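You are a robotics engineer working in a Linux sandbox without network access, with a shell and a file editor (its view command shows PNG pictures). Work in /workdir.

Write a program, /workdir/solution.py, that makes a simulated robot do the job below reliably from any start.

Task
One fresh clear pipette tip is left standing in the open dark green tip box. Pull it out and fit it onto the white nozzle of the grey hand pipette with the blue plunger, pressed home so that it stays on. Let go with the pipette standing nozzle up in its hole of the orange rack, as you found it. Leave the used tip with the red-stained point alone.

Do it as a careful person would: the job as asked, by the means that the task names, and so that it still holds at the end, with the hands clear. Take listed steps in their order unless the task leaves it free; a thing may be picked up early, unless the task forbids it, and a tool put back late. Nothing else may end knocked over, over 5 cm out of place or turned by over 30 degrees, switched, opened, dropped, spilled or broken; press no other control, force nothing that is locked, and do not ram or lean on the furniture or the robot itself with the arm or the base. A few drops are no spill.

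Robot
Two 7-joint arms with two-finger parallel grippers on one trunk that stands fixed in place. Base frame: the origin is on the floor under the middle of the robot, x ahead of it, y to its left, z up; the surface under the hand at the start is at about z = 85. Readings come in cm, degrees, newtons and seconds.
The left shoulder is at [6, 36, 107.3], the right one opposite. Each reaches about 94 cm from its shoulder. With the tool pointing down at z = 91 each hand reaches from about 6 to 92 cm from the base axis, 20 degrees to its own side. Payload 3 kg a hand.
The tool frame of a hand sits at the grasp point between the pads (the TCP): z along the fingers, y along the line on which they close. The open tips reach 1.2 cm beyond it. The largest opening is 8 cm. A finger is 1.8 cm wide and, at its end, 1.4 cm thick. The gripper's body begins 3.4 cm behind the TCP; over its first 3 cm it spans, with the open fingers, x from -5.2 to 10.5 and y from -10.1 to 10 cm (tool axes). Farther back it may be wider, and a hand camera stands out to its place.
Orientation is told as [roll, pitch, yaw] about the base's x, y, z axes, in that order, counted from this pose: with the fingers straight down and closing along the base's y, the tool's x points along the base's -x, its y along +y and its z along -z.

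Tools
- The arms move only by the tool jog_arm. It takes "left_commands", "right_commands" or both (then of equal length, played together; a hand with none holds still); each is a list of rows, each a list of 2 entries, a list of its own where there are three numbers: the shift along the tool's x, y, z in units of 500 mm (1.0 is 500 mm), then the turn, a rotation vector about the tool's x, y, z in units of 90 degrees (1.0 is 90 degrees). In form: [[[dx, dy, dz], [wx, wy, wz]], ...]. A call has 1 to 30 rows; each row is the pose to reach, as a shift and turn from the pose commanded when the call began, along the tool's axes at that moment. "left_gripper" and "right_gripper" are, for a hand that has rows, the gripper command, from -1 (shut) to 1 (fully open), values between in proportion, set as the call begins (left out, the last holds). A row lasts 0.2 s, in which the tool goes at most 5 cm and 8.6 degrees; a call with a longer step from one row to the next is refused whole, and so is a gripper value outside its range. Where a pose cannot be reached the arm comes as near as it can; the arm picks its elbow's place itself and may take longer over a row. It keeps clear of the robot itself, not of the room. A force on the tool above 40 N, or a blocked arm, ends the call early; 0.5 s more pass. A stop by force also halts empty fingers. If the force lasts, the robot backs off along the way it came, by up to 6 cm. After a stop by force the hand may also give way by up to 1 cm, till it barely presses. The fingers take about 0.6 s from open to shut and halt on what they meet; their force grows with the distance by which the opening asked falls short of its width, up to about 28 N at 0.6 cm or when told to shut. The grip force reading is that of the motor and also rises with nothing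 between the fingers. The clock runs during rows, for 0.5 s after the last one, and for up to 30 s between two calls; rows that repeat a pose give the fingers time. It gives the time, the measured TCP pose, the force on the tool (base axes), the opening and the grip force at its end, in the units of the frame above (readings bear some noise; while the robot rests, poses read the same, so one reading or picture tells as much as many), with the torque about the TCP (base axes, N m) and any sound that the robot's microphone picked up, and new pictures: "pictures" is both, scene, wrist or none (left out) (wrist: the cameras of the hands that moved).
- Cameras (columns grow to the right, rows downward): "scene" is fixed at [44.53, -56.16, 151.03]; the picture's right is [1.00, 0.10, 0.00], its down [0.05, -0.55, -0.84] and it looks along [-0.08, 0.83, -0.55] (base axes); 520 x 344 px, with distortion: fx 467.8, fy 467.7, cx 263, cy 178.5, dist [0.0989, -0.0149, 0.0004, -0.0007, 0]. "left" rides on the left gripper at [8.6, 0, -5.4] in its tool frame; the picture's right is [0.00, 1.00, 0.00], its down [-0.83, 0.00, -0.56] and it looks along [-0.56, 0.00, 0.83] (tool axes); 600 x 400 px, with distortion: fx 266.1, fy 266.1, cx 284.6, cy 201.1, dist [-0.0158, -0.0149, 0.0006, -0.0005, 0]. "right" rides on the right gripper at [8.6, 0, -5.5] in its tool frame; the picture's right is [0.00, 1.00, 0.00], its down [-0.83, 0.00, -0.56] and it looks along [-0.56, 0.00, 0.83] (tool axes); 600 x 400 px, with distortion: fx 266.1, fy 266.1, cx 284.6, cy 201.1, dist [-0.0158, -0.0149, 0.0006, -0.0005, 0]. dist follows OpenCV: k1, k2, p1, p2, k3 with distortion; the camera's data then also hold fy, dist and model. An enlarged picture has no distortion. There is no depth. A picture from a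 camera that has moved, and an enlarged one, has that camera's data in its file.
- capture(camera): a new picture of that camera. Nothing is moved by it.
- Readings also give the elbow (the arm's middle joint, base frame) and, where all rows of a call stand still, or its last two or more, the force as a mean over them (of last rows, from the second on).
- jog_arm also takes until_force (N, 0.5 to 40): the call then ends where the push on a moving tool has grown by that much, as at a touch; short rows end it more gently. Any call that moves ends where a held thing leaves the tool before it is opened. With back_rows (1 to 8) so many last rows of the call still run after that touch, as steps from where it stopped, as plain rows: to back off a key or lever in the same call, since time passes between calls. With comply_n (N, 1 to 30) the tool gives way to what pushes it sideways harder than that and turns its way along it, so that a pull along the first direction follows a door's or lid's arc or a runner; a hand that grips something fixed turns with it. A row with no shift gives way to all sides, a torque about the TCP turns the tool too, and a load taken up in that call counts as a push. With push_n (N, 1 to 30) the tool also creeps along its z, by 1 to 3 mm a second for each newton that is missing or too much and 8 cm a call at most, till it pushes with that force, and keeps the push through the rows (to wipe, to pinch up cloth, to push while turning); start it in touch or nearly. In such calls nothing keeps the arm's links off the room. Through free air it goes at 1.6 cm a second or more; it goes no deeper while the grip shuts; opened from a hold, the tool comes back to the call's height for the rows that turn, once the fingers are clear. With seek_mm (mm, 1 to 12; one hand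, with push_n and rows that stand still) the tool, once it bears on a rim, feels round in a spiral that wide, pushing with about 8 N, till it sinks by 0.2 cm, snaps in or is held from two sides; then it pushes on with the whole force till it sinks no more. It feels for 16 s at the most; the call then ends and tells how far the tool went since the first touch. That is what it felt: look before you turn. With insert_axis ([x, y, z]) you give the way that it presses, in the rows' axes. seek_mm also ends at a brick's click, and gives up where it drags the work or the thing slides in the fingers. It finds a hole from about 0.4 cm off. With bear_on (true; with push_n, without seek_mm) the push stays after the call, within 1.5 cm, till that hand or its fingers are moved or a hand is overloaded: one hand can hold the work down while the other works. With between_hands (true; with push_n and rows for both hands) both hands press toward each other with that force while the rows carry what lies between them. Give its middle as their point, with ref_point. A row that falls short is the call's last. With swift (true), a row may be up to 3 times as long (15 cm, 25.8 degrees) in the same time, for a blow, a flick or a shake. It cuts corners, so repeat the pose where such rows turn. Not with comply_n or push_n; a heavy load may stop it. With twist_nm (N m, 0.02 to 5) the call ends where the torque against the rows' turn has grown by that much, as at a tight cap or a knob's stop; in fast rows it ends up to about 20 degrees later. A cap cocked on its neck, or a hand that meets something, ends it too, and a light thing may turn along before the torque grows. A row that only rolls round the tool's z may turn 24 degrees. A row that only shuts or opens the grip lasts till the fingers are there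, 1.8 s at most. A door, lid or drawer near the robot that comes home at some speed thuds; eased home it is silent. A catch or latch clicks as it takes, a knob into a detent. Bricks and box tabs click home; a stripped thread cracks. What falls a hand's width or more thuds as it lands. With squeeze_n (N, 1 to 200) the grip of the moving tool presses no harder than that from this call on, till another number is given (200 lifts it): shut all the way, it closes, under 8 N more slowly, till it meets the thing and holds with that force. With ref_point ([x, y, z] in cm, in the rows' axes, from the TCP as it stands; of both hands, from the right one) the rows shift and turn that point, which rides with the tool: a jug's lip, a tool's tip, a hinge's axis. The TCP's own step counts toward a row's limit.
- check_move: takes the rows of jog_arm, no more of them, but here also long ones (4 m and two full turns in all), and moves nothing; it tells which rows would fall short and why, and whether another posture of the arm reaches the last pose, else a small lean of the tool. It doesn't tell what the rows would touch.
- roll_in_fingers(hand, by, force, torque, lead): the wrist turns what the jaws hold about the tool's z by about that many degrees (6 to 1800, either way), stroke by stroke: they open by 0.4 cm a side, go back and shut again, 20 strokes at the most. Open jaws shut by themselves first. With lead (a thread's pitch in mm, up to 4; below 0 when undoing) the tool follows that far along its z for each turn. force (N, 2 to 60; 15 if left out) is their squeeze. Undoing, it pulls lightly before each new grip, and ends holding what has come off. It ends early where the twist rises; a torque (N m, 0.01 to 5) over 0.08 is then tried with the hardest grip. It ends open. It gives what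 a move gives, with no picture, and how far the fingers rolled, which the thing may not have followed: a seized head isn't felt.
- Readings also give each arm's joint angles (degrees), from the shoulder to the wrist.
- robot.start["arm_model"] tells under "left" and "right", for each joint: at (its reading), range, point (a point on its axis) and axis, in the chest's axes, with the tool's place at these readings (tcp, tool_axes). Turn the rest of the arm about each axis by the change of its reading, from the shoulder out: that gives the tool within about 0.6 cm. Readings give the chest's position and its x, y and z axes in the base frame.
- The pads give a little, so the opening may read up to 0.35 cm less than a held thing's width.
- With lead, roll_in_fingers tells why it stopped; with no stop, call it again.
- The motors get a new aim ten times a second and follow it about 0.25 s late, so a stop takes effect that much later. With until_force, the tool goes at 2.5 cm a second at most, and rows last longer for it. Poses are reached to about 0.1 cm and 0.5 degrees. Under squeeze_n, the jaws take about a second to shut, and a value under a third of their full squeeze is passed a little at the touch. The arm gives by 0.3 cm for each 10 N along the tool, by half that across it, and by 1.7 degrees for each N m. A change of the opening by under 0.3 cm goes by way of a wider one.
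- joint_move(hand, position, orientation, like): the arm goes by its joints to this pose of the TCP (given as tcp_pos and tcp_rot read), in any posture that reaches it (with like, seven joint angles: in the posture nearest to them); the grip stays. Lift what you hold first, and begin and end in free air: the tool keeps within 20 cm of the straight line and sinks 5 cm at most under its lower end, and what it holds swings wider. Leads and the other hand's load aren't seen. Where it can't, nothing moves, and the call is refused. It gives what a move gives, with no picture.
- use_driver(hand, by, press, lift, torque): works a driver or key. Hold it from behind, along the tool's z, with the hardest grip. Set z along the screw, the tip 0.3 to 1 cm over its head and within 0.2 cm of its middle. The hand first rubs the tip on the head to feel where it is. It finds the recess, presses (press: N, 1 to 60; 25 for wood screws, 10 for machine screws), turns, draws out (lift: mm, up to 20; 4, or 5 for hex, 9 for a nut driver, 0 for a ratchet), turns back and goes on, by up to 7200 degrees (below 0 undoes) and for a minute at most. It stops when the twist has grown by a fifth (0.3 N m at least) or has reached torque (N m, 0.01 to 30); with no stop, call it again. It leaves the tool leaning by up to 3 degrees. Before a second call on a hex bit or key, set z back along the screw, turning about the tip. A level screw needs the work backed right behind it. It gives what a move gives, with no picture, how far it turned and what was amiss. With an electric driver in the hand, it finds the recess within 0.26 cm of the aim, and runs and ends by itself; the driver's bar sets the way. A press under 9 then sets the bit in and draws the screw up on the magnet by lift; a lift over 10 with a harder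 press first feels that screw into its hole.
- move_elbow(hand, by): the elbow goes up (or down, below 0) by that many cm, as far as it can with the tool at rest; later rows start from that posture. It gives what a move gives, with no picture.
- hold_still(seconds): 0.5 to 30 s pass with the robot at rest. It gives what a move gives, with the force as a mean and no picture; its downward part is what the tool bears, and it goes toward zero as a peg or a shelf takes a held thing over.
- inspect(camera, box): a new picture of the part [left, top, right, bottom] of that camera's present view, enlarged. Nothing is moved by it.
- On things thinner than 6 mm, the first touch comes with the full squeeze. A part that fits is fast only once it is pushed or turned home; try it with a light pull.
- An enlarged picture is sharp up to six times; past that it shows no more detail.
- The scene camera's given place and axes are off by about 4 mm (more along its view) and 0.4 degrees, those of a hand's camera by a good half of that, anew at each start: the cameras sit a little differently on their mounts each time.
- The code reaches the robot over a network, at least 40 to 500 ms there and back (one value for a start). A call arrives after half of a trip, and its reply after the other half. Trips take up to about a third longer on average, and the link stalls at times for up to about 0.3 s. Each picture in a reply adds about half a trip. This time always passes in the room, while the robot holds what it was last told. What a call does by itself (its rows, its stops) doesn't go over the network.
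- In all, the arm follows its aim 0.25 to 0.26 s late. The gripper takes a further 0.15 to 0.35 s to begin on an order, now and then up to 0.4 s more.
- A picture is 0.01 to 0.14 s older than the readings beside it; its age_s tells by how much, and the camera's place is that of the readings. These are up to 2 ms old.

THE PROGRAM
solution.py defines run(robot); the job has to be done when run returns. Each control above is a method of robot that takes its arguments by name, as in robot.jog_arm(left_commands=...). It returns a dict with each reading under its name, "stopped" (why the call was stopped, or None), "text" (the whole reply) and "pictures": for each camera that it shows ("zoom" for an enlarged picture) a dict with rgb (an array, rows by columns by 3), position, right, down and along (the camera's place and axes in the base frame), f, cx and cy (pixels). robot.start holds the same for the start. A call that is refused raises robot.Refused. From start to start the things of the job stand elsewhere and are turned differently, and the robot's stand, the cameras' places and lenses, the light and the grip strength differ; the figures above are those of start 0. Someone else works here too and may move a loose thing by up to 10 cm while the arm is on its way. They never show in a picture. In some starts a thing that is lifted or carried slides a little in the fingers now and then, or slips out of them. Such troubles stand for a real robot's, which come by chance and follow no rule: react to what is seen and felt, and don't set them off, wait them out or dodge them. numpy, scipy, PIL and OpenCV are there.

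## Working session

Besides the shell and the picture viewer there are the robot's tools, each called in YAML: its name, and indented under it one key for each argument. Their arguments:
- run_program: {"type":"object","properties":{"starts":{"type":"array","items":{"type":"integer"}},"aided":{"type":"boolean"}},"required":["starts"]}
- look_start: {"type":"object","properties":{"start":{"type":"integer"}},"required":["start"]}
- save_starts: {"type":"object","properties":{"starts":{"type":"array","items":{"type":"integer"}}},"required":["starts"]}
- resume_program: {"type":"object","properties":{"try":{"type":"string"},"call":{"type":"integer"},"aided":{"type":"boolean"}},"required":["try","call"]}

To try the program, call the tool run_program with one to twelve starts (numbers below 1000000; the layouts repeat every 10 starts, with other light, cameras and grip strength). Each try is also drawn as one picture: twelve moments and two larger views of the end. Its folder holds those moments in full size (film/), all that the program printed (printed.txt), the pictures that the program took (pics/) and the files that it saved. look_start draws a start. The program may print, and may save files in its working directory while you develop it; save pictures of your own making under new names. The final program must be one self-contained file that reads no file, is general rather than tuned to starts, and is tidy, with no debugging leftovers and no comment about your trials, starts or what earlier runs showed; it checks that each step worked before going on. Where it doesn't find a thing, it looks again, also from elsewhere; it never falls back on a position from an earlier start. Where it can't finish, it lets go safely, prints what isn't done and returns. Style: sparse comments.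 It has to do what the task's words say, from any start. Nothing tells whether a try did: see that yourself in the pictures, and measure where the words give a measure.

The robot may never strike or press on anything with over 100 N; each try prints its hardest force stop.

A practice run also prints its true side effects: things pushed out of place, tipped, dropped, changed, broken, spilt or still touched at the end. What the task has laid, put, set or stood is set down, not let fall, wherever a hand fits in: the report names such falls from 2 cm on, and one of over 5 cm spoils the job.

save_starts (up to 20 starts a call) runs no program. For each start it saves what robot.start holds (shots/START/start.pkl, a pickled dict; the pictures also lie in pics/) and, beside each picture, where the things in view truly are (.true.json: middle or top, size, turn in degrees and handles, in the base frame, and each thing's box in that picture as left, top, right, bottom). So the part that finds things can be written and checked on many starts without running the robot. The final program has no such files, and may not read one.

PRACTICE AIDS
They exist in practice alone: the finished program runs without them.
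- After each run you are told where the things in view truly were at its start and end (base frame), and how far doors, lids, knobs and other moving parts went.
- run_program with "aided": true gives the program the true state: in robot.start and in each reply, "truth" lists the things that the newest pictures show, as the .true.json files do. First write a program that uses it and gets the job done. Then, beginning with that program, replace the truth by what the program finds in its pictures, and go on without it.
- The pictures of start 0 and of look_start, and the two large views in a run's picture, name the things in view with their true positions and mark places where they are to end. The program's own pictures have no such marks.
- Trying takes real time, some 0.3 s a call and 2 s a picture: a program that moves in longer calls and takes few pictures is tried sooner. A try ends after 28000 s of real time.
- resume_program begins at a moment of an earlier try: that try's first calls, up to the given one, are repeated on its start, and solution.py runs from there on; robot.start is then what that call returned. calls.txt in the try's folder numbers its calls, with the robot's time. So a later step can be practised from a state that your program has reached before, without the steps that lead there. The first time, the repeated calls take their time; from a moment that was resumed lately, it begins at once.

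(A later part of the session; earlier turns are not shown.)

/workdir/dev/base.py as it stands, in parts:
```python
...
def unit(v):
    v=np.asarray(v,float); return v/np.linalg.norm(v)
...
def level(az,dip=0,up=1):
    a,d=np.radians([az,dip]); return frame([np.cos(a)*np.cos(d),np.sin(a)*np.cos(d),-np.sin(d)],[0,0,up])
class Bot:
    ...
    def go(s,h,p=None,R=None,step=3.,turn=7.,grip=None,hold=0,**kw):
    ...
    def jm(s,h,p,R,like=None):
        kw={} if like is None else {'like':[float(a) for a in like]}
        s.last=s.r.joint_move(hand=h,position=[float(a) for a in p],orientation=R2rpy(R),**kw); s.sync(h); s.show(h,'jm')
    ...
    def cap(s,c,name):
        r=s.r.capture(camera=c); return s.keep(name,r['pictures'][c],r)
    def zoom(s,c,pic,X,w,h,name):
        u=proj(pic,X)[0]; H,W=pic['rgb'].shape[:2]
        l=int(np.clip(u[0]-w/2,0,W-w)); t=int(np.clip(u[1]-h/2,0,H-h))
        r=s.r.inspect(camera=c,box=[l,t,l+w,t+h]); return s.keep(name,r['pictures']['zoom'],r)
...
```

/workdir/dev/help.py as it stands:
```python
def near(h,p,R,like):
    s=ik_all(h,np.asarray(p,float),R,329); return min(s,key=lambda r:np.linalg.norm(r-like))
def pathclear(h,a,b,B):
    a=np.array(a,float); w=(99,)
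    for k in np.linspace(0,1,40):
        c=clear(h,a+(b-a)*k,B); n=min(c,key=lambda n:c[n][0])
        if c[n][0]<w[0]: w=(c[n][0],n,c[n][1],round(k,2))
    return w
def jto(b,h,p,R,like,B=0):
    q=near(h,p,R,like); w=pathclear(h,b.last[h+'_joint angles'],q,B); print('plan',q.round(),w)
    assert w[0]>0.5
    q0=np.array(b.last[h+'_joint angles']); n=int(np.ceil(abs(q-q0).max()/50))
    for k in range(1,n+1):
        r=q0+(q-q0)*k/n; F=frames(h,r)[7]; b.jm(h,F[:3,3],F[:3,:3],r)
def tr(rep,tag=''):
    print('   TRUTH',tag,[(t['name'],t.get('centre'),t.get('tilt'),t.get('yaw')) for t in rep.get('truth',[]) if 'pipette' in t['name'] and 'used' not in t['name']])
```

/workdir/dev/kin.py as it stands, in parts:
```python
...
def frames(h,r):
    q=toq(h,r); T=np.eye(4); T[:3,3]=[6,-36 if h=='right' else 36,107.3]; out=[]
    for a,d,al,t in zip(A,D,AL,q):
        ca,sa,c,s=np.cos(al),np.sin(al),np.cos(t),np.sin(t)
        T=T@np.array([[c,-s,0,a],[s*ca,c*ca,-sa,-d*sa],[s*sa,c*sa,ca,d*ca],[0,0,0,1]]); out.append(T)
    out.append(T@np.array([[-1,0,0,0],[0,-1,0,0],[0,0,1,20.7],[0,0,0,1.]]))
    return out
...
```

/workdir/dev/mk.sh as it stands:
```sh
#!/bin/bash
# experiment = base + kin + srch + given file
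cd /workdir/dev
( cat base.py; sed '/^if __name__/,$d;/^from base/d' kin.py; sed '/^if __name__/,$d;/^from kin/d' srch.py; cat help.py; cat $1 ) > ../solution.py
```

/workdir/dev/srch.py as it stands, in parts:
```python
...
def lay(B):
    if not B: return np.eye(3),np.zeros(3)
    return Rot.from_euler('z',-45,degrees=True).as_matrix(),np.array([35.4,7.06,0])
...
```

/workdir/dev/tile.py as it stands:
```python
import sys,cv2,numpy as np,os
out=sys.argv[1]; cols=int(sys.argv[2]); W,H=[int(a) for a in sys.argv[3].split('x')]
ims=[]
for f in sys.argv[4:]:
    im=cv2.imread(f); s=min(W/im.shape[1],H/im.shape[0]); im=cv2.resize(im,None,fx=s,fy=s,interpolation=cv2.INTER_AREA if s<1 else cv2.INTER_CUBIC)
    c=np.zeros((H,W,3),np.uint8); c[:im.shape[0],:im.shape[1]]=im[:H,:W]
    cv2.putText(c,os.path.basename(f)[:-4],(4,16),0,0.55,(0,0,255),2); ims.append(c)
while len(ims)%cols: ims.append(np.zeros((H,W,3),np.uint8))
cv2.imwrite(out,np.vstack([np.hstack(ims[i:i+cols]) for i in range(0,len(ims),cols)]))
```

View /workdir/dev/t.png

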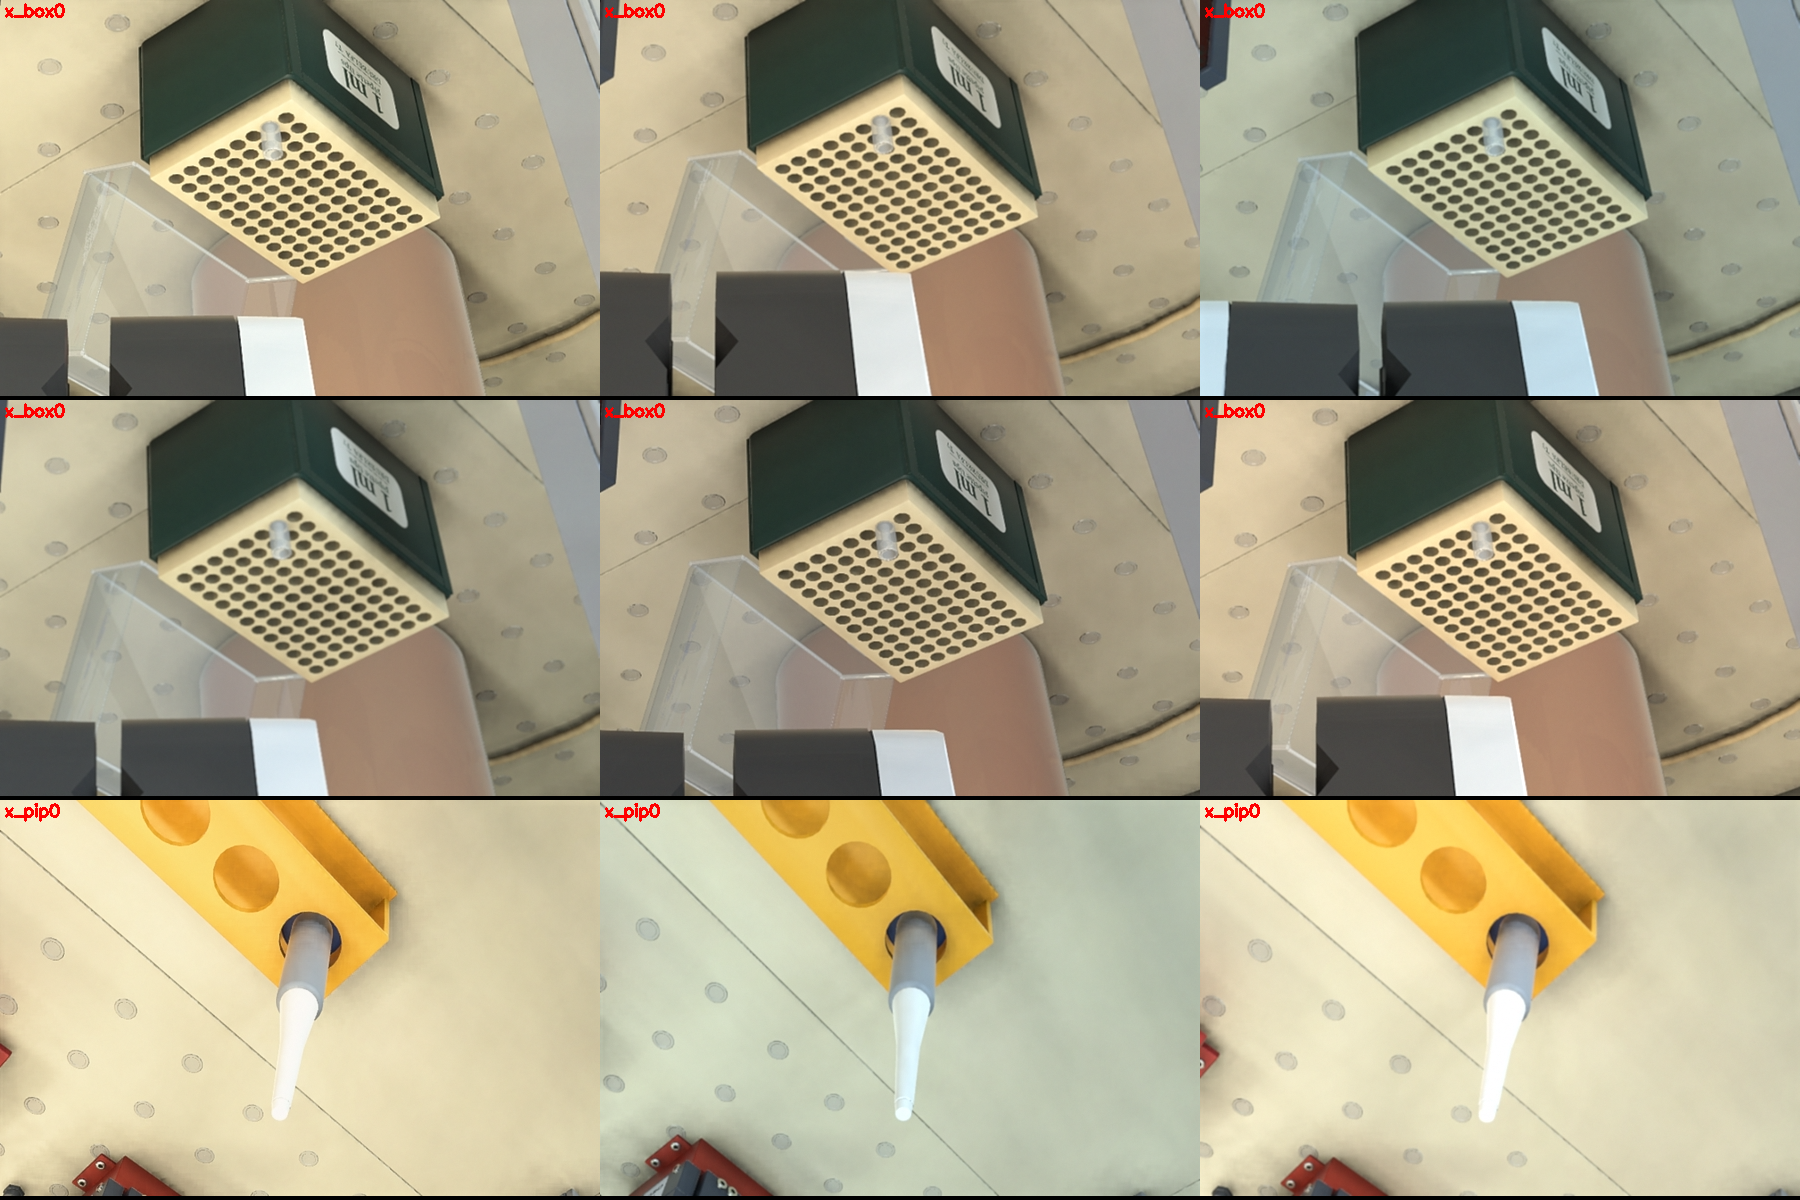

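View /workdir/dev/c.png

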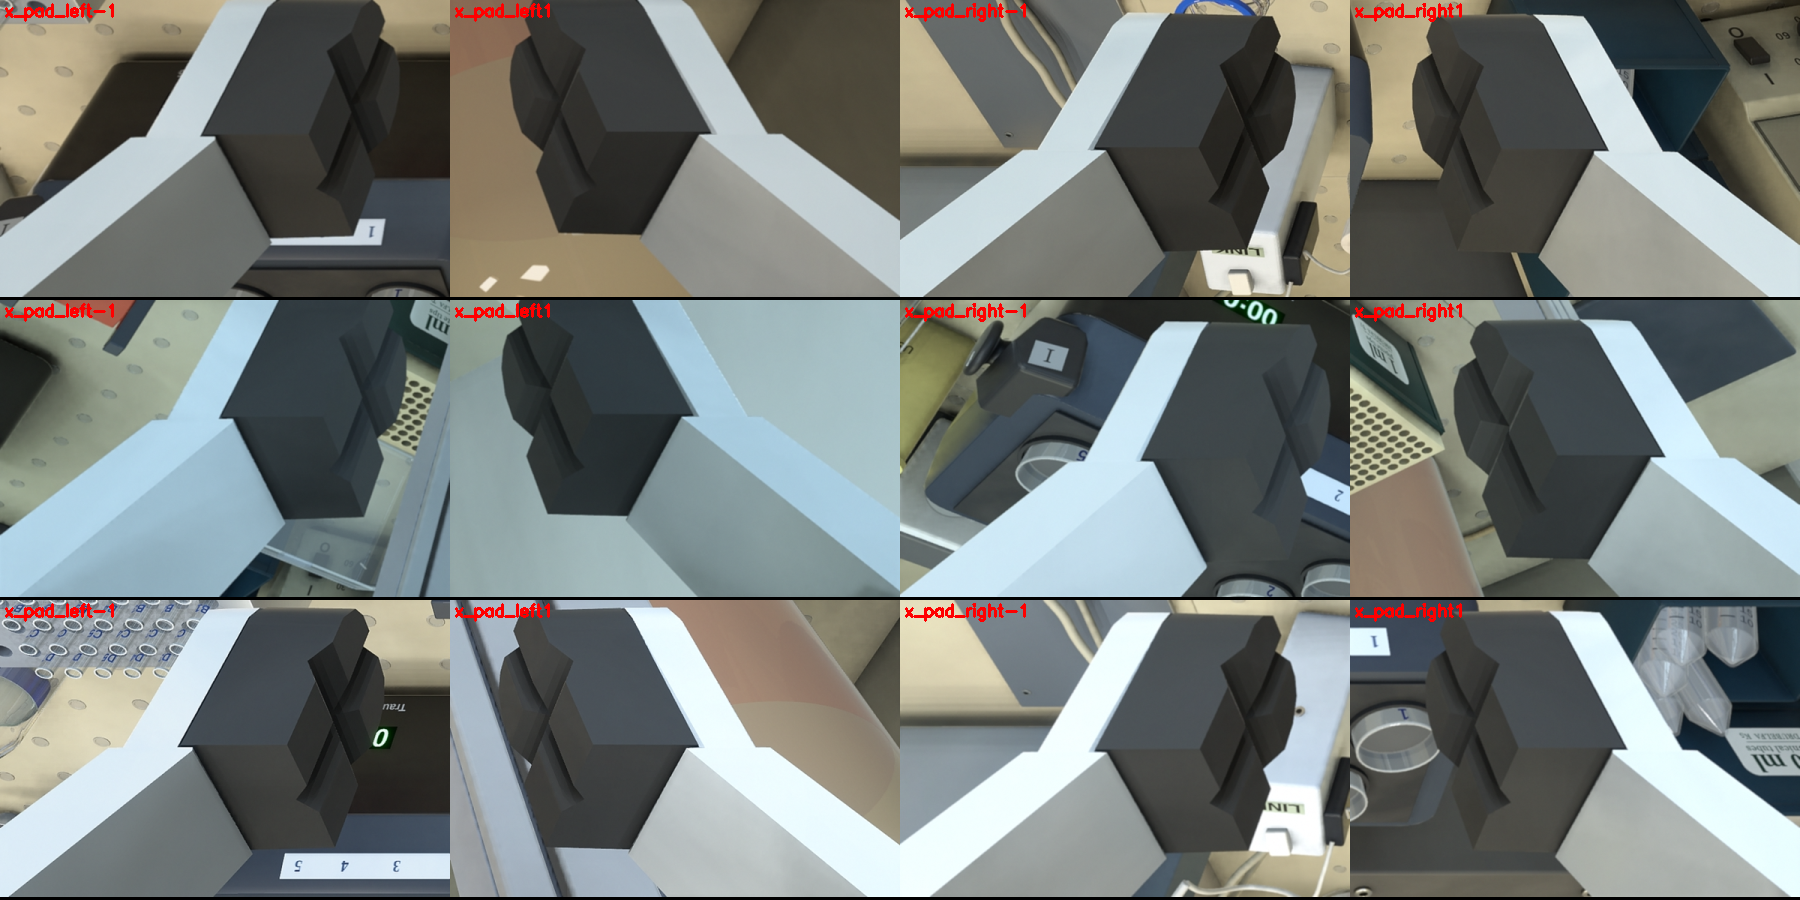

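```bash
cd /workdir; cat > dev/e9.py <<'EOF'
Bot.show=lambda s,h,tag='': (print(tag,h,s.last['stopped'],s.last[h+'_force']) if s.last['stopped'] else None)
def jto(b,h,p,R,like,B=0):
    q=near(h,p,R,like); w=pathclear(h,b.last[h+'_joint angles'],q,B)
    if w[0]<1: print('plan',q.round(),w)
    assert w[0]>0
    q0=np.array(b.last[h+'_joint angles']); n=int(np.ceil(abs(q-q0).max()/50))
    for k in range(1,n+1):
        r=q0+(q-q0)*k/n; F=frames(h,r)[7]; b.jm(h,F[:3,3],F[:3,:3],r)
def run(robot):
    b=Bot(robot); t={x['name']:x for x in robot.start['truth']}
    B=t['hand pipette']['yaw']<-100; M,o=lay(B); W=lambda p:M@np.array(p,float)+o
    def tt(tag,cam):
        r=robot.capture(camera=cam); t={x['name']:x for x in r['truth']}
        print(tag,'t',r['t'] if 't' in r else '',b.last['right_gripper_width'],[(n[:5],((np.array(t[n]['centre'])-o)@M).round(1).tolist(),t[n].get('tilt')) for n in('fresh pipette tip','hand pipette') if n in t]); return t
    G=M@level(75,25,-1); T=W([62.22,22.98,95.6]); N=W([46,-1.6,105.9])
    qg=[2,66,19,51,66,11,-90] if B else [8,58,56,85,68,1,-120]; qv=[5,35,15,70,70,25,-90] if B else [20,40,35,85,80,15,-120]
    qi=[4,31,-17,117,113,115,38] if B else [0,25,20,123,90,100,38]
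    b.go('left',[32,30 if B else 22,125])
    jto(b,'right',W([61,17,116]),G,qv,B)
    jto(b,'right',T+[0,0,7]-3*unit(G[:,2]*[1,1,0]),G,qg,B)
    b.go('right',T+[0,0,3],G,step=1.5,grip=4,hold=2)
    t=tt('pre','right')
    if np.linalg.norm(np.array(t['fresh pipette tip']['centre'][:2])-T[:2])>.3: print('MOVED'); return
    b.go('right',T+[0,0,-0.15],step=.5,hold=2,until_force=6)
    b.go('right',grip=0,hold=3)
    b.go('right',T+[0,0,11],step=1.5,hold=1); tt('up','right')
    jto(b,'right',W([61,17,116]),G,qv,B)
    I=M@level(120 if B else 115,-25,1)
    jto(b,'right',W([50,-8,125]),I,qi,B); tt('flip','right')
    if b.last['right_gripper_width']<.4: print('LOST'); return
    H=M@level(-50 if B else -65,20,-1); hz=unit(H[:,2]*[1,1,0]); C=W([46,-1.6,95.7]); qh=[26,59,27,65,69,29,-108] if B else [-45,5,80,140,130,35,-150]
    jto(b,'left',C-8*hz+[0,0,14],H,qh,B)
    jto(b,'left',C-6*hz,H,qh,B)
    t=tt('lpre','left')
    if np.linalg.norm(np.array(t['hand pipette']['centre'][:2])-N[:2])>.3: print('MOVED'); return
    b.go('left',C,H,step=1,grip=5,hold=2,until_force=6)
    b.go('left',grip=0,hold=3)
    b.go('left',C+[0,0,.5],step=.25,hold=2)
    N=N+[0,0,.5]
    jto(b,'right',N+[0,0,4]-2*unit(I[:,2]*[1,1,0]),I,qi,B)
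    b.go('right',N+[0,0,1],I,step=.5,hold=2); t=tt('over','right')
    p=b.cap('right','b2'); b.zoom('right',p,N+[0,0,.5],100,66,'b2z')
    e=(np.array(t['hand pipette']['centre'])-t['fresh pipette tip']['centre'])*[1,1,0]
    b.go('right',N+e+[0,0,.3],step=.3,hold=1)
    b.go('right',N+e+[0,0,-1.1],step=.1,hold=3); print('snap' in b.last['text'],b.last['right_force'])
    b.go('right',N+e+[0,0,-.55],step=.1,hold=3); print(b.last['right_force'])
    b.go('right',grip=4,hold=3)
    b.go('right',b.cmd['right'][0]-5*unit(I[:,2]*[1,1,0]),step=1); tt('rel','right')
    b.go('left',C,step=.1,hold=2)
    b.go('left',grip=5,hold=3)
    b.go('left',C-6*hz,step=1); tt('end','right'); b.cap('right','end')
EOF
bash dev/mk.sh e9.py
```

```text
(no output)
```

run_program:
  starts: [0,1,2,3,4,5]
  aided: true

```text
start 0: the program ran to its end; ended at 64 s after 41 calls; force stops 0; side effects: none; picture: runs/010_start0/film.png
truly, at the start (base frame, cm): hand pipette middle [46.0, -1.6, 96.7], turned -90.0 degrees; glass vial middle [67.0, -11.6, 94.3], turned -110.0 degrees; glass vial middle [67.0, -13.2, 94.3], turned -73.0 degrees; glass vial middle [67.0, -16.4, 94.3], turned -99.0 degrees; glass vial middle [69.1, -11.6, 94.3], turned -107.0 degrees; glass vial middle [69.1, -13.2, 94.3], turned -70.0 degrees; fresh pipette tip middle [62.2, 23.0, 91.2], turned -90.0 degrees; glass vial middle [67.0, -21.3, 94.3], turned -88.0 degrees; glass vial middle [71.1, -11.6, 94.3], turned -104.0 degrees; glass vial middle [71.1, -13.2, 94.3], turned -67.0 degrees; glass vial middle [69.1, -21.3, 94.3], turned -85.0 degrees; tube rack middle [46.0, -10.0, 87.7], turned -90.0 degrees; glass vial middle [73.2, -13.2, 94.3], turned -64.0 degrees; vial rack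 middle [70.1, -18.5, 93.0], turned -90.0 degrees; glass vial middle [67.0, -26.1, 94.3], turned -77.0 degrees; carboy cap middle [75.5, 46.7, 103.4], turned -90.0 degrees
truly, at the end (base frame, cm): hand pipette middle [45.9, -1.5, 96.7], turned -90.0 degrees; fresh pipette tip middle [45.9, -1.5, 109.6], turned -81.0 degrees; tube rack middle [46.0, -10.0, 87.7], turned -90.0 degrees; glass vial middle [67.0, -11.6, 94.3], turned -110.0 degrees; glass vial middle [67.0, -13.2, 94.3], turned -73.0 degrees; glass vial middle [67.0, -14.8, 94.3], turned -86.0 degrees; glass vial middle [67.0, -16.4, 94.3], turned -99.0 degrees; glass vial middle [69.1, -11.6, 94.3], turned -107.0 degrees; glass vial middle [69.1, -13.2, 94.3], turned -70.0 degrees; glass vial middle [71.1, -11.6, 94.3], turned -104.0 degrees; glass vial middle [71.1, -13.2, 94.3], turned -67.0 degrees; vial rack middle [70.1, -18.5, 93.0], turned -90.0 degrees; glass vial middle [73.2, -13.2, 94.3], turned -64.0 degrees; tip box middle [64.6, 28.2, 89.5], turned -90.0 degrees; glass bottle middle [71.4, -32.7, 92.1], turned -86.0 degrees; tip box lid middle [73.5, 28.2, 96.7], turned to 110.0 degrees (shut 0.0, open 115.0)
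truly, parts that move: pipette plunger slides from 0 (shut) to 14 (open) mm: -0 at the start, -0 to -0 on the way, -0 at the end; tip box lid turns from 0 (shut) to 115 (open) degrees: 110 at the start, 110 to 110 on the way, 110 at the end
pre t  3.98 [('fresh', [62.2, 23.0, 91.2], 180), ('hand ', [46.0, -1.6, 96.7], 0)]
up t  0.87 [('fresh', [62.3, 23.1, 102.4], 180), ('hand ', [46.0, -1.6, 96.7], 0)]
flip t  0.87 [('fresh', [50.0, -7.9, 129.2], 0), ('hand ', [46.0, -1.6, 96.7], 0)]
lpre t  0.87 [('fresh', [50.0, -7.9, 129.2], 0), ('hand ', [46.0, -1.6, 96.7], 0)]
over t  0.87 [('fresh', [46.0, -1.5, 111.5], 0), ('hand ', [45.9, -1.6, 97.2], 0)]
True [-0.4, -0.1, 10.5]
[0.1, -0.3, 3.2]
rel t  4.03 [('fresh', [45.9, -1.6, 110.1], 0), ('hand ', [45.9, -1.6, 97.3], 0)]
end t  4.03 [('fresh', [45.9, -1.5, 109.6], 0), ('hand ', [45.9, -1.5, 96.7], 0)]

start 1: the program ran to its end; ended at 64 s after 41 calls; force stops 0; side effects: tip box tip6 is still touched; picture: runs/010_start1/film.png
truly, at the start (base frame, cm): hand pipette middle [46.0, -1.6, 96.7], turned -90.0 degrees; glass vial middle [67.0, -22.9, 94.3], turned -101.0 degrees; glass vial middle [67.0, -14.8, 94.3], turned -86.0 degrees; glass vial middle [67.0, -24.5, 94.3], turned -64.0 degrees; glass vial middle [67.0, -26.1, 94.3], turned -77.0 degrees; glass vial middle [67.0, -11.6, 94.3], turned -110.0 degrees; vial rack middle [70.1, -18.5, 93.0], turned -90.0 degrees; sample pot cap middle [61.9, -34.6, 90.1], turned -90.0 degrees; glass bottle middle [71.4, -32.7, 92.1], turned -86.0 degrees; used pipette tip middle [56.7, -25.7, 85.3], turned -160.0 degrees; sample pot middle [61.9, -34.6, 87.7], turned -90.0 degrees; tube rack middle [46.0, -10.0, 87.7], turned -90.0 degrees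; fresh pipette tip middle [62.2, 23.0, 91.2], turned -90.0 degrees
truly, at the end (base frame, cm): hand pipette middle [45.9, -1.5, 96.7], turned -91.0 degrees; tube rack middle [46.2, -9.9, 87.7], turned -90.0 degrees; glass vial middle [67.0, -11.6, 94.3], turned -110.0 degrees; glass vial middle [67.0, -13.2, 94.3], turned -73.0 degrees; glass vial middle [67.0, -16.4, 94.3], turned -99.0 degrees; glass vial middle [69.1, -11.6, 94.3], turned -107.0 degrees; glass vial middle [67.0, -18.0, 94.3], turned -62.0 degrees; glass vial middle [71.1, -11.6, 94.3], turned -104.0 degrees; vial rack middle [70.1, -18.5, 93.0], turned -90.0 degrees; used pipette tip middle [56.7, -25.7, 85.3], turned -160.0 degrees; tip box middle [64.6, 28.2, 89.5], turned -90.0 degrees; sample pot cap middle [61.9, -34.6, 90.1], turned -90.0 degrees; sample pot middle [61.9, -34.6, 87.7], turned -90.0 degrees; glass bottle middle [71.4, -32.7, 92.1], turned -86.0 degrees; tip box lid middle [73.5, 28.2, 96.7], turned to 110.0 degrees (shut 0.0, open 115.0)
truly, parts that move: tip box lid turns from 0 (shut) to 115 (open) degrees: 110 at the start, 110 to 110 on the way, 110 at the end; pump switch turns from 0 (shut) to 24 (open) degrees: -0 at the start, -0 to -0 on the way, -0 at the end
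pre t  4.0 [('fresh', [62.2, 23.0, 91.2], 180), ('hand ', [46.0, -1.6, 96.7], 0)]
up t  0.83 [('fresh', [62.3, 23.0, 102.4], 180), ('hand ', [46.0, -1.6, 96.7], 0)]
flip t  0.83 [('fresh', [50.0, -8.0, 129.3], 0), ('hand ', [46.0, -1.6, 96.7], 0)]
lpre t  0.83 [('fresh', [50.0, -8.0, 129.3], 0), ('hand ', [46.0, -1.6, 96.7], 0)]
over t  0.83 [('fresh', [45.9, -1.5, 111.7], 0), ('hand ', [45.9, -1.6, 97.2], 1)]
False [0.0, -1.1, 30.2]
[-0.5, 0.7, 20.8]
rel t  4.05 [('hand ', [45.9, -1.6, 96.6], 1)]
end t  4.05 [('hand ', [45.9, -1.5, 96.7], 0)]

start 2: the program ran to its end; ended at 58 s after 39 calls; force stops 0; side effects: none; picture: runs/010_start2/film.png
truly, at the start (base frame, cm): hand pipette middle [66.8, -26.6, 96.7], turned -135.0 degrees; tube rack middle [60.8, -32.5, 87.7], turned -135.0 degrees; glass vial middle [68.9, -54.2, 94.3], turned -120.0 degrees; glass vial middle [67.7, -55.3, 94.3], turned -133.0 degrees; glass vial middle [70.0, -53.1, 94.3], turned -107.0 degrees; glass vial middle [66.6, -56.5, 94.3], turned -146.0 degrees; glass vial middle [71.2, -51.9, 94.3], turned -144.0 degrees; glass vial middle [72.3, -50.8, 94.3], turned -131.0 degrees; glass vial middle [73.5, -49.6, 94.3], turned -118.0 degrees; glass vial middle [70.3, -55.6, 94.3], turned -117.0 degrees; glass vial middle [69.2, -56.8, 94.3], turned -130.0 degrees; glass vial middle [71.5, -54.5, 94.3], turned -154.0 degrees
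truly, at the end (base frame, cm): hand pipette middle [66.8, -26.5, 96.7], turned -135.0 degrees; fresh pipette tip middle [66.8, -26.5, 109.6], turned -123.0 degrees; tube rack middle [60.8, -32.5, 87.7], turned -135.0 degrees; glass vial middle [74.6, -48.5, 94.3], turned -155.0 degrees; glass vial middle [72.3, -50.8, 94.3], turned -131.0 degrees; glass vial middle [70.0, -53.1, 94.3], turned -107.0 degrees; glass vial middle [73.8, -52.2, 94.3], turned -128.0 degrees; glass vial middle [68.9, -54.2, 94.3], turned -120.0 degrees; glass vial middle [72.6, -53.4, 94.3], turned -141.0 degrees; glass vial middle [76.4, -52.5, 94.3], turned -112.0 degrees; glass vial middle [71.5, -54.5, 94.3], turned -154.0 degrees; glass vial middle [75.2, -53.7, 94.3], turned -125.0 degrees; glass vial middle [70.3, -55.6, 94.3], turned -117.0 degrees; glass vial middle [66.6, -56.5, 94.3], turned -146.0 degrees; vial rack middle [71.8, -55.6, 93.0], turned -135.0 degrees; glass vial middle [69.2, -56.8, 94.3], turned -130.0 degrees
truly, parts that move: pipette plunger slides from 0 (shut) to 14 (open) mm: -0 at the start, -0 to -0 on the way, -0 at the end; tip box lid turns from 0 (shut) to 115 (open) degrees: 110 at the start, 110 to 110.6 on the way, 110.6 at the end
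pre t  4.02 [('fresh', [62.1, 23.0, 91.2], 180), ('hand ', [46.0, -1.6, 96.7], 0)]
up t  0.81 [('fresh', [62.1, 23.0, 102.5], 179), ('hand ', [46.0, -1.6, 96.7], 0)]
flip t  0.85 [('fresh', [50.1, -8.0, 129.1], 1), ('hand ', [46.0, -1.6, 96.7], 0)]
lpre t  0.85 [('fresh', [50.0, -7.9, 129.1], 1), ('hand ', [46.0, -1.6, 96.7], 0)]
over t  0.85 [('fresh', [45.9, -1.5, 111.5], 1), ('hand ', [45.9, -1.7, 97.2], 0)]
True [-1.1, -0.4, 12.0]
[-0.1, -0.6, 2.1]
rel t  4.04 [('fresh', [46.0, -1.7, 110.1], 0), ('hand ', [45.9, -1.7, 97.2], 0)]
end t  4.04 [('fresh', [45.9, -1.5, 109.6], 0), ('hand ', [45.9, -1.5, 96.7], 0)]

start 3: the program ran to its end; ended at 60 s after 41 calls; force stops 0; side effects: none; picture: runs/010_start3/film.png
truly, at the start (base frame, cm): hand pipette middle [46.0, -1.6, 96.7], turned -90.0 degrees; glass vial middle [67.0, -18.0, 94.3], turned -62.0 degrees; glass vial middle [67.0, -19.7, 94.3], turned -75.0 degrees; glass vial middle [67.0, -16.4, 94.3], turned -99.0 degrees; glass vial middle [67.0, -21.3, 94.3], turned -88.0 degrees; glass vial middle [67.0, -14.8, 94.3], turned -86.0 degrees; glass vial middle [67.0, -13.2, 94.3], turned -73.0 degrees; glass vial middle [67.0, -24.5, 94.3], turned -64.0 degrees; glass vial middle [69.1, -18.0, 94.3], turned -109.0 degrees; glass vial middle [69.1, -19.7, 94.3], turned -72.0 degrees; glass vial middle [69.1, -16.4, 94.3], turned -96.0 degrees; glass vial middle [69.1, -21.3, 94.3], turned -85.0 degrees; glass vial middle [69.1, -14.8, 94.3], turned -83.0 degrees; glass vial middle [67.0, -11.6, 94.3], turned -110.0 degrees; glass vial middle [67.0, -26.1, 94.3], turned -77.0 degrees; glass vial middle [69.1, -13.2, 94.3], turned -70.0 degrees
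truly, at the end (base frame, cm): hand pipette middle [46.0, -1.7, 96.7], turned -90.0 degrees; fresh pipette tip middle [46.0, -1.7, 109.6], turned -81.0 degrees; tube rack middle [46.0, -10.0, 87.7], turned -90.0 degrees; glass vial middle [67.0, -11.6, 94.3], turned -110.0 degrees; glass vial middle [67.0, -16.4, 94.3], turned -99.0 degrees; glass vial middle [69.1, -13.2, 94.3], turned -70.0 degrees; glass vial middle [67.0, -18.0, 94.3], turned -62.0 degrees; glass vial middle [71.1, -13.2, 94.3], turned -67.0 degrees; vial rack middle [70.1, -18.5, 93.0], turned -90.0 degrees; glass vial middle [73.2, -13.2, 94.3], turned -64.0 degrees; glass vial middle [67.0, -24.5, 94.3], turned -64.0 degrees; glass vial middle [73.2, -14.8, 94.3], turned -77.0 degrees; glass vial middle [73.2, -16.4, 94.3], turned -90.0 degrees; used pipette tip middle [56.7, -25.7, 85.3], turned -160.0 degrees; glass vial middle [73.2, -19.7, 94.3], turned -66.0 degrees; tip box middle [64.6, 28.2, 89.5], turned -90.0 degrees
truly, parts that move: tip box lid turns from 0 (shut) to 115 (open) degrees: 110 at the start, 110 to 110 on the way, 110 at the end
pre t  4.01 [('fresh', [62.2, 23.0, 91.2], 180), ('hand ', [46.0, -1.6, 96.7], 0)]
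up t  0.83 [('fresh', [62.1, 23.1, 102.4], 180), ('hand ', [46.0, -1.6, 96.7], 0)]
flip t  0.82 [('fresh', [50.0, -8.0, 129.3], 0), ('hand ', [46.0, -1.6, 96.7], 0)]
lpre t  0.82 [('fresh', [50.0, -8.0, 129.3], 0), ('hand ', [46.0, -1.6, 96.7], 0)]
over t  0.82 [('fresh', [46.1, -1.6, 111.8], 0), ('hand ', [46.0, -1.7, 97.2], 0)]
True [3.0, -0.3, 8.7]
[1.9, 0.1, -2.5]
rel t  4.05 [('fresh', [46.1, -1.7, 110.1], 0), ('hand ', [46.0, -1.7, 97.2], 0)]
end t  4.05 [('fresh', [46.0, -1.7, 109.6], 0), ('hand ', [46.0, -1.7, 96.7], 0)]

start 4: the program ran to its end; ended at 67 s after 41 calls; force stops 0; side effects: none; picture: runs/010_start4/film.png
truly, at the start (base frame, cm): hand pipette middle [46.0, -1.6, 96.7], turned -90.0 degrees; glass vial middle [67.0, -21.3, 94.3], turned -88.0 degrees; glass vial middle [67.0, -19.7, 94.3], turned -75.0 degrees; glass vial middle [67.0, -22.9, 94.3], turned -101.0 degrees; glass vial middle [67.0, -18.0, 94.3], turned -62.0 degrees; glass vial middle [67.0, -24.5, 94.3], turned -64.0 degrees; glass vial middle [67.0, -16.4, 94.3], turned -99.0 degrees; glass vial middle [67.0, -26.1, 94.3], turned -77.0 degrees; glass vial middle [69.1, -21.3, 94.3], turned -85.0 degrees; glass vial middle [69.1, -19.7, 94.3], turned -72.0 degrees; glass vial middle [67.0, -14.8, 94.3], turned -86.0 degrees; glass vial middle [69.1, -18.0, 94.3], turned -109.0 degrees; glass vial middle [69.1, -16.4, 94.3], turned -96.0 degrees; glass vial middle [67.0, -13.2, 94.3], turned -73.0 degrees; glass vial middle [69.1, -14.8, 94.3], turned -83.0 degrees; glass vial middle [71.1, -21.3, 94.3], turned -82.0 degrees
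truly, at the end (base frame, cm): hand pipette middle [46.0, -1.7, 96.7], turned -90.0 degrees; fresh pipette tip middle [46.0, -1.7, 109.6], turned -82.0 degrees; pipette plunger middle [46.0, -1.7, 85.7], slid to -0.0 (shut 0.0, open 1.4); tube rack middle [46.0, -10.0, 87.7], turned -90.0 degrees; glass vial middle [67.0, -11.6, 94.3], turned -110.0 degrees; glass vial middle [67.0, -14.8, 94.3], turned -86.0 degrees; vial rack middle [70.1, -18.5, 93.0], turned -90.0 degrees; used pipette tip middle [56.7, -25.7, 85.3], turned -160.0 degrees; tip box middle [64.6, 28.2, 89.5], turned -90.0 degrees; glass bottle middle [71.4, -32.7, 92.1], turned -86.0 degrees; tip box lid middle [73.5, 28.2, 96.7], turned to 110.0 degrees (shut 0.0, open 115.0)
truly, parts that move: tip box lid turns from 0 (shut) to 115 (open) degrees: 110 at the start, 110 to 110 on the way, 110 at the end; pipette plunger slides from 0 (shut) to 14 (open) mm: -0 at the start, -0 to -0 on the way, -0 at the end
pre t  4.02 [('fresh', [62.2, 23.0, 91.2], 180), ('hand ', [46.0, -1.6, 96.7], 0)]
up t  0.85 [('fresh', [62.2, 23.0, 102.3], 180), ('hand ', [46.0, -1.6, 96.7], 0)]
flip t  0.85 [('fresh', [50.0, -8.1, 129.2], 0), ('hand ', [46.0, -1.6, 96.7], 0)]
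lpre t  0.84 [('fresh', [50.1, -8.1, 129.2], 0), ('hand ', [46.0, -1.6, 96.7], 0)]
over t  0.84 [('fresh', [46.0, -1.6, 111.5], 0), ('hand ', [45.9, -1.7, 97.2], 0)]
True [0.1, 0.0, 10.3]
[-0.3, -0.9, 1.2]
rel t  3.94 [('fresh', [45.9, -1.8, 110.0], 1), ('hand ', [45.9, -1.7, 97.2], 0)]
end t  3.94 [('fresh', [46.0, -1.7, 109.6], 1), ('hand ', [46.0, -1.7, 96.7], 0)]

start 5: the program ran to its end; ended at 64 s after 39 calls; force stops 0; side effects: none; picture: runs/010_start5/film.png
truly, at the start (base frame, cm): hand pipette middle [66.8, -26.6, 96.7], turned -135.0 degrees; glass vial middle [67.7, -55.3, 94.3], turned -133.0 degrees; tube rack middle [60.8, -32.5, 87.7], turned -135.0 degrees; glass vial middle [68.9, -54.2, 94.3], turned -120.0 degrees; glass vial middle [66.6, -56.5, 94.3], turned -146.0 degrees; glass vial middle [65.4, -57.6, 94.3], turned -109.0 degrees; glass vial middle [64.3, -58.8, 94.3], turned -122.0 degrees; glass vial middle [71.5, -54.5, 94.3], turned -154.0 degrees; sample pot cap middle [54.7, -61.1, 90.1], turned -135.0 degrees; glass vial middle [71.8, -57.1, 94.3], turned -114.0 degrees; vial rack middle [71.8, -55.6, 93.0], turned -135.0 degrees; used pipette tip middle [57.3, -51.2, 85.3], turned 155.0 degrees
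truly, at the end (base frame, cm): hand pipette middle [66.8, -26.5, 96.7], turned -135.0 degrees; fresh pipette tip middle [66.8, -26.6, 109.6], turned -123.0 degrees; tube rack middle [60.8, -32.5, 87.7], turned -135.0 degrees; glass vial middle [74.6, -48.5, 94.3], turned -155.0 degrees; vial rack middle [71.8, -55.6, 93.0], turned -135.0 degrees; used pipette tip middle [57.3, -51.2, 85.3], turned 155.0 degrees; tip box middle [101.0, -18.6, 89.5], turned -135.0 degrees; sample pot cap middle [54.7, -61.1, 90.1], turned -135.0 degrees; sample pot middle [54.7, -61.1, 87.7], turned -135.0 degrees; glass bottle middle [62.8, -66.5, 92.1], turned -131.0 degrees; tip box lid middle [107.3, -24.9, 96.7], turned to 110.0 degrees (shut 0.0, open 115.0)
truly, parts that move: pipette plunger slides from 0 (shut) to 14 (open) mm: -0 at the start, -0 to -0 on the way, -0 at the end; tip box lid turns from 0 (shut) to 115 (open) degrees: 110 at the start, 110 to 110 on the way, 110 at the end; pump speed dial turns from 0 (shut) to 180 (open) degrees: 120 at the start, 120 to 120 on the way, 120 at the end; pump switch turns from 0 (shut) to 24 (open) degrees: -0 at the start, -0 to -0 on the way, -0 at the end
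pre t  4.02 [('fresh', [62.1, 23.0, 91.2], 180), ('hand ', [46.0, -1.6, 96.7], 0)]
up t  0.81 [('fresh', [62.1, 23.2, 102.3], 180), ('hand ', [46.0, -1.6, 96.7], 0)]
flip t  0.79 [('fresh', [50.0, -8.0, 129.3], 0), ('hand ', [46.0, -1.6, 96.7], 0)]
lpre t  0.79 [('fresh', [50.0, -8.0, 129.3], 0), ('hand ', [46.0, -1.6, 96.7], 0)]
over t  0.79 [('fresh', [46.0, -1.6, 111.7], 0), ('hand ', [45.9, -1.6, 97.2], 0)]
True [-0.1, -0.6, 8.6]
[1.2, 0.4, -0.8]
rel t  3.99 [('fresh', [45.9, -1.5, 110.1], 0), ('hand ', [45.9, -1.6, 97.2], 0)]
end t  3.99 [('fresh', [46.0, -1.6, 109.6], 0), ('hand ', [45.9, -1.5, 96.7], 0)]
```

```bash
cd /workdir; python dev/tile.py dev/t.png 3 600x400 runs/010_start{0,1,2,3,4,5}/x_b2z.png runs/010_start{0,1,2}/x_end.png; cat runs/010_start1/calls.txt | tail -16 | cut -c1-250
```

```text
26 42.3 s joint_move
27 44.9 s jog_arm
28 45.0 s capture
29 45.3 s capture
30 45.5 s inspect
31 47.0 s jog_arm
32 51.0 s jog_arm
33 53.5 s jog_arm
34 55.3 s jog_arm
35 57.0 s jog_arm
36 57.1 s capture
37 59.2 s jog_arm
38 61.0 s jog_arm
39 63.1 s jog_arm
40 63.2 s capture
41 63.4 s capture
```

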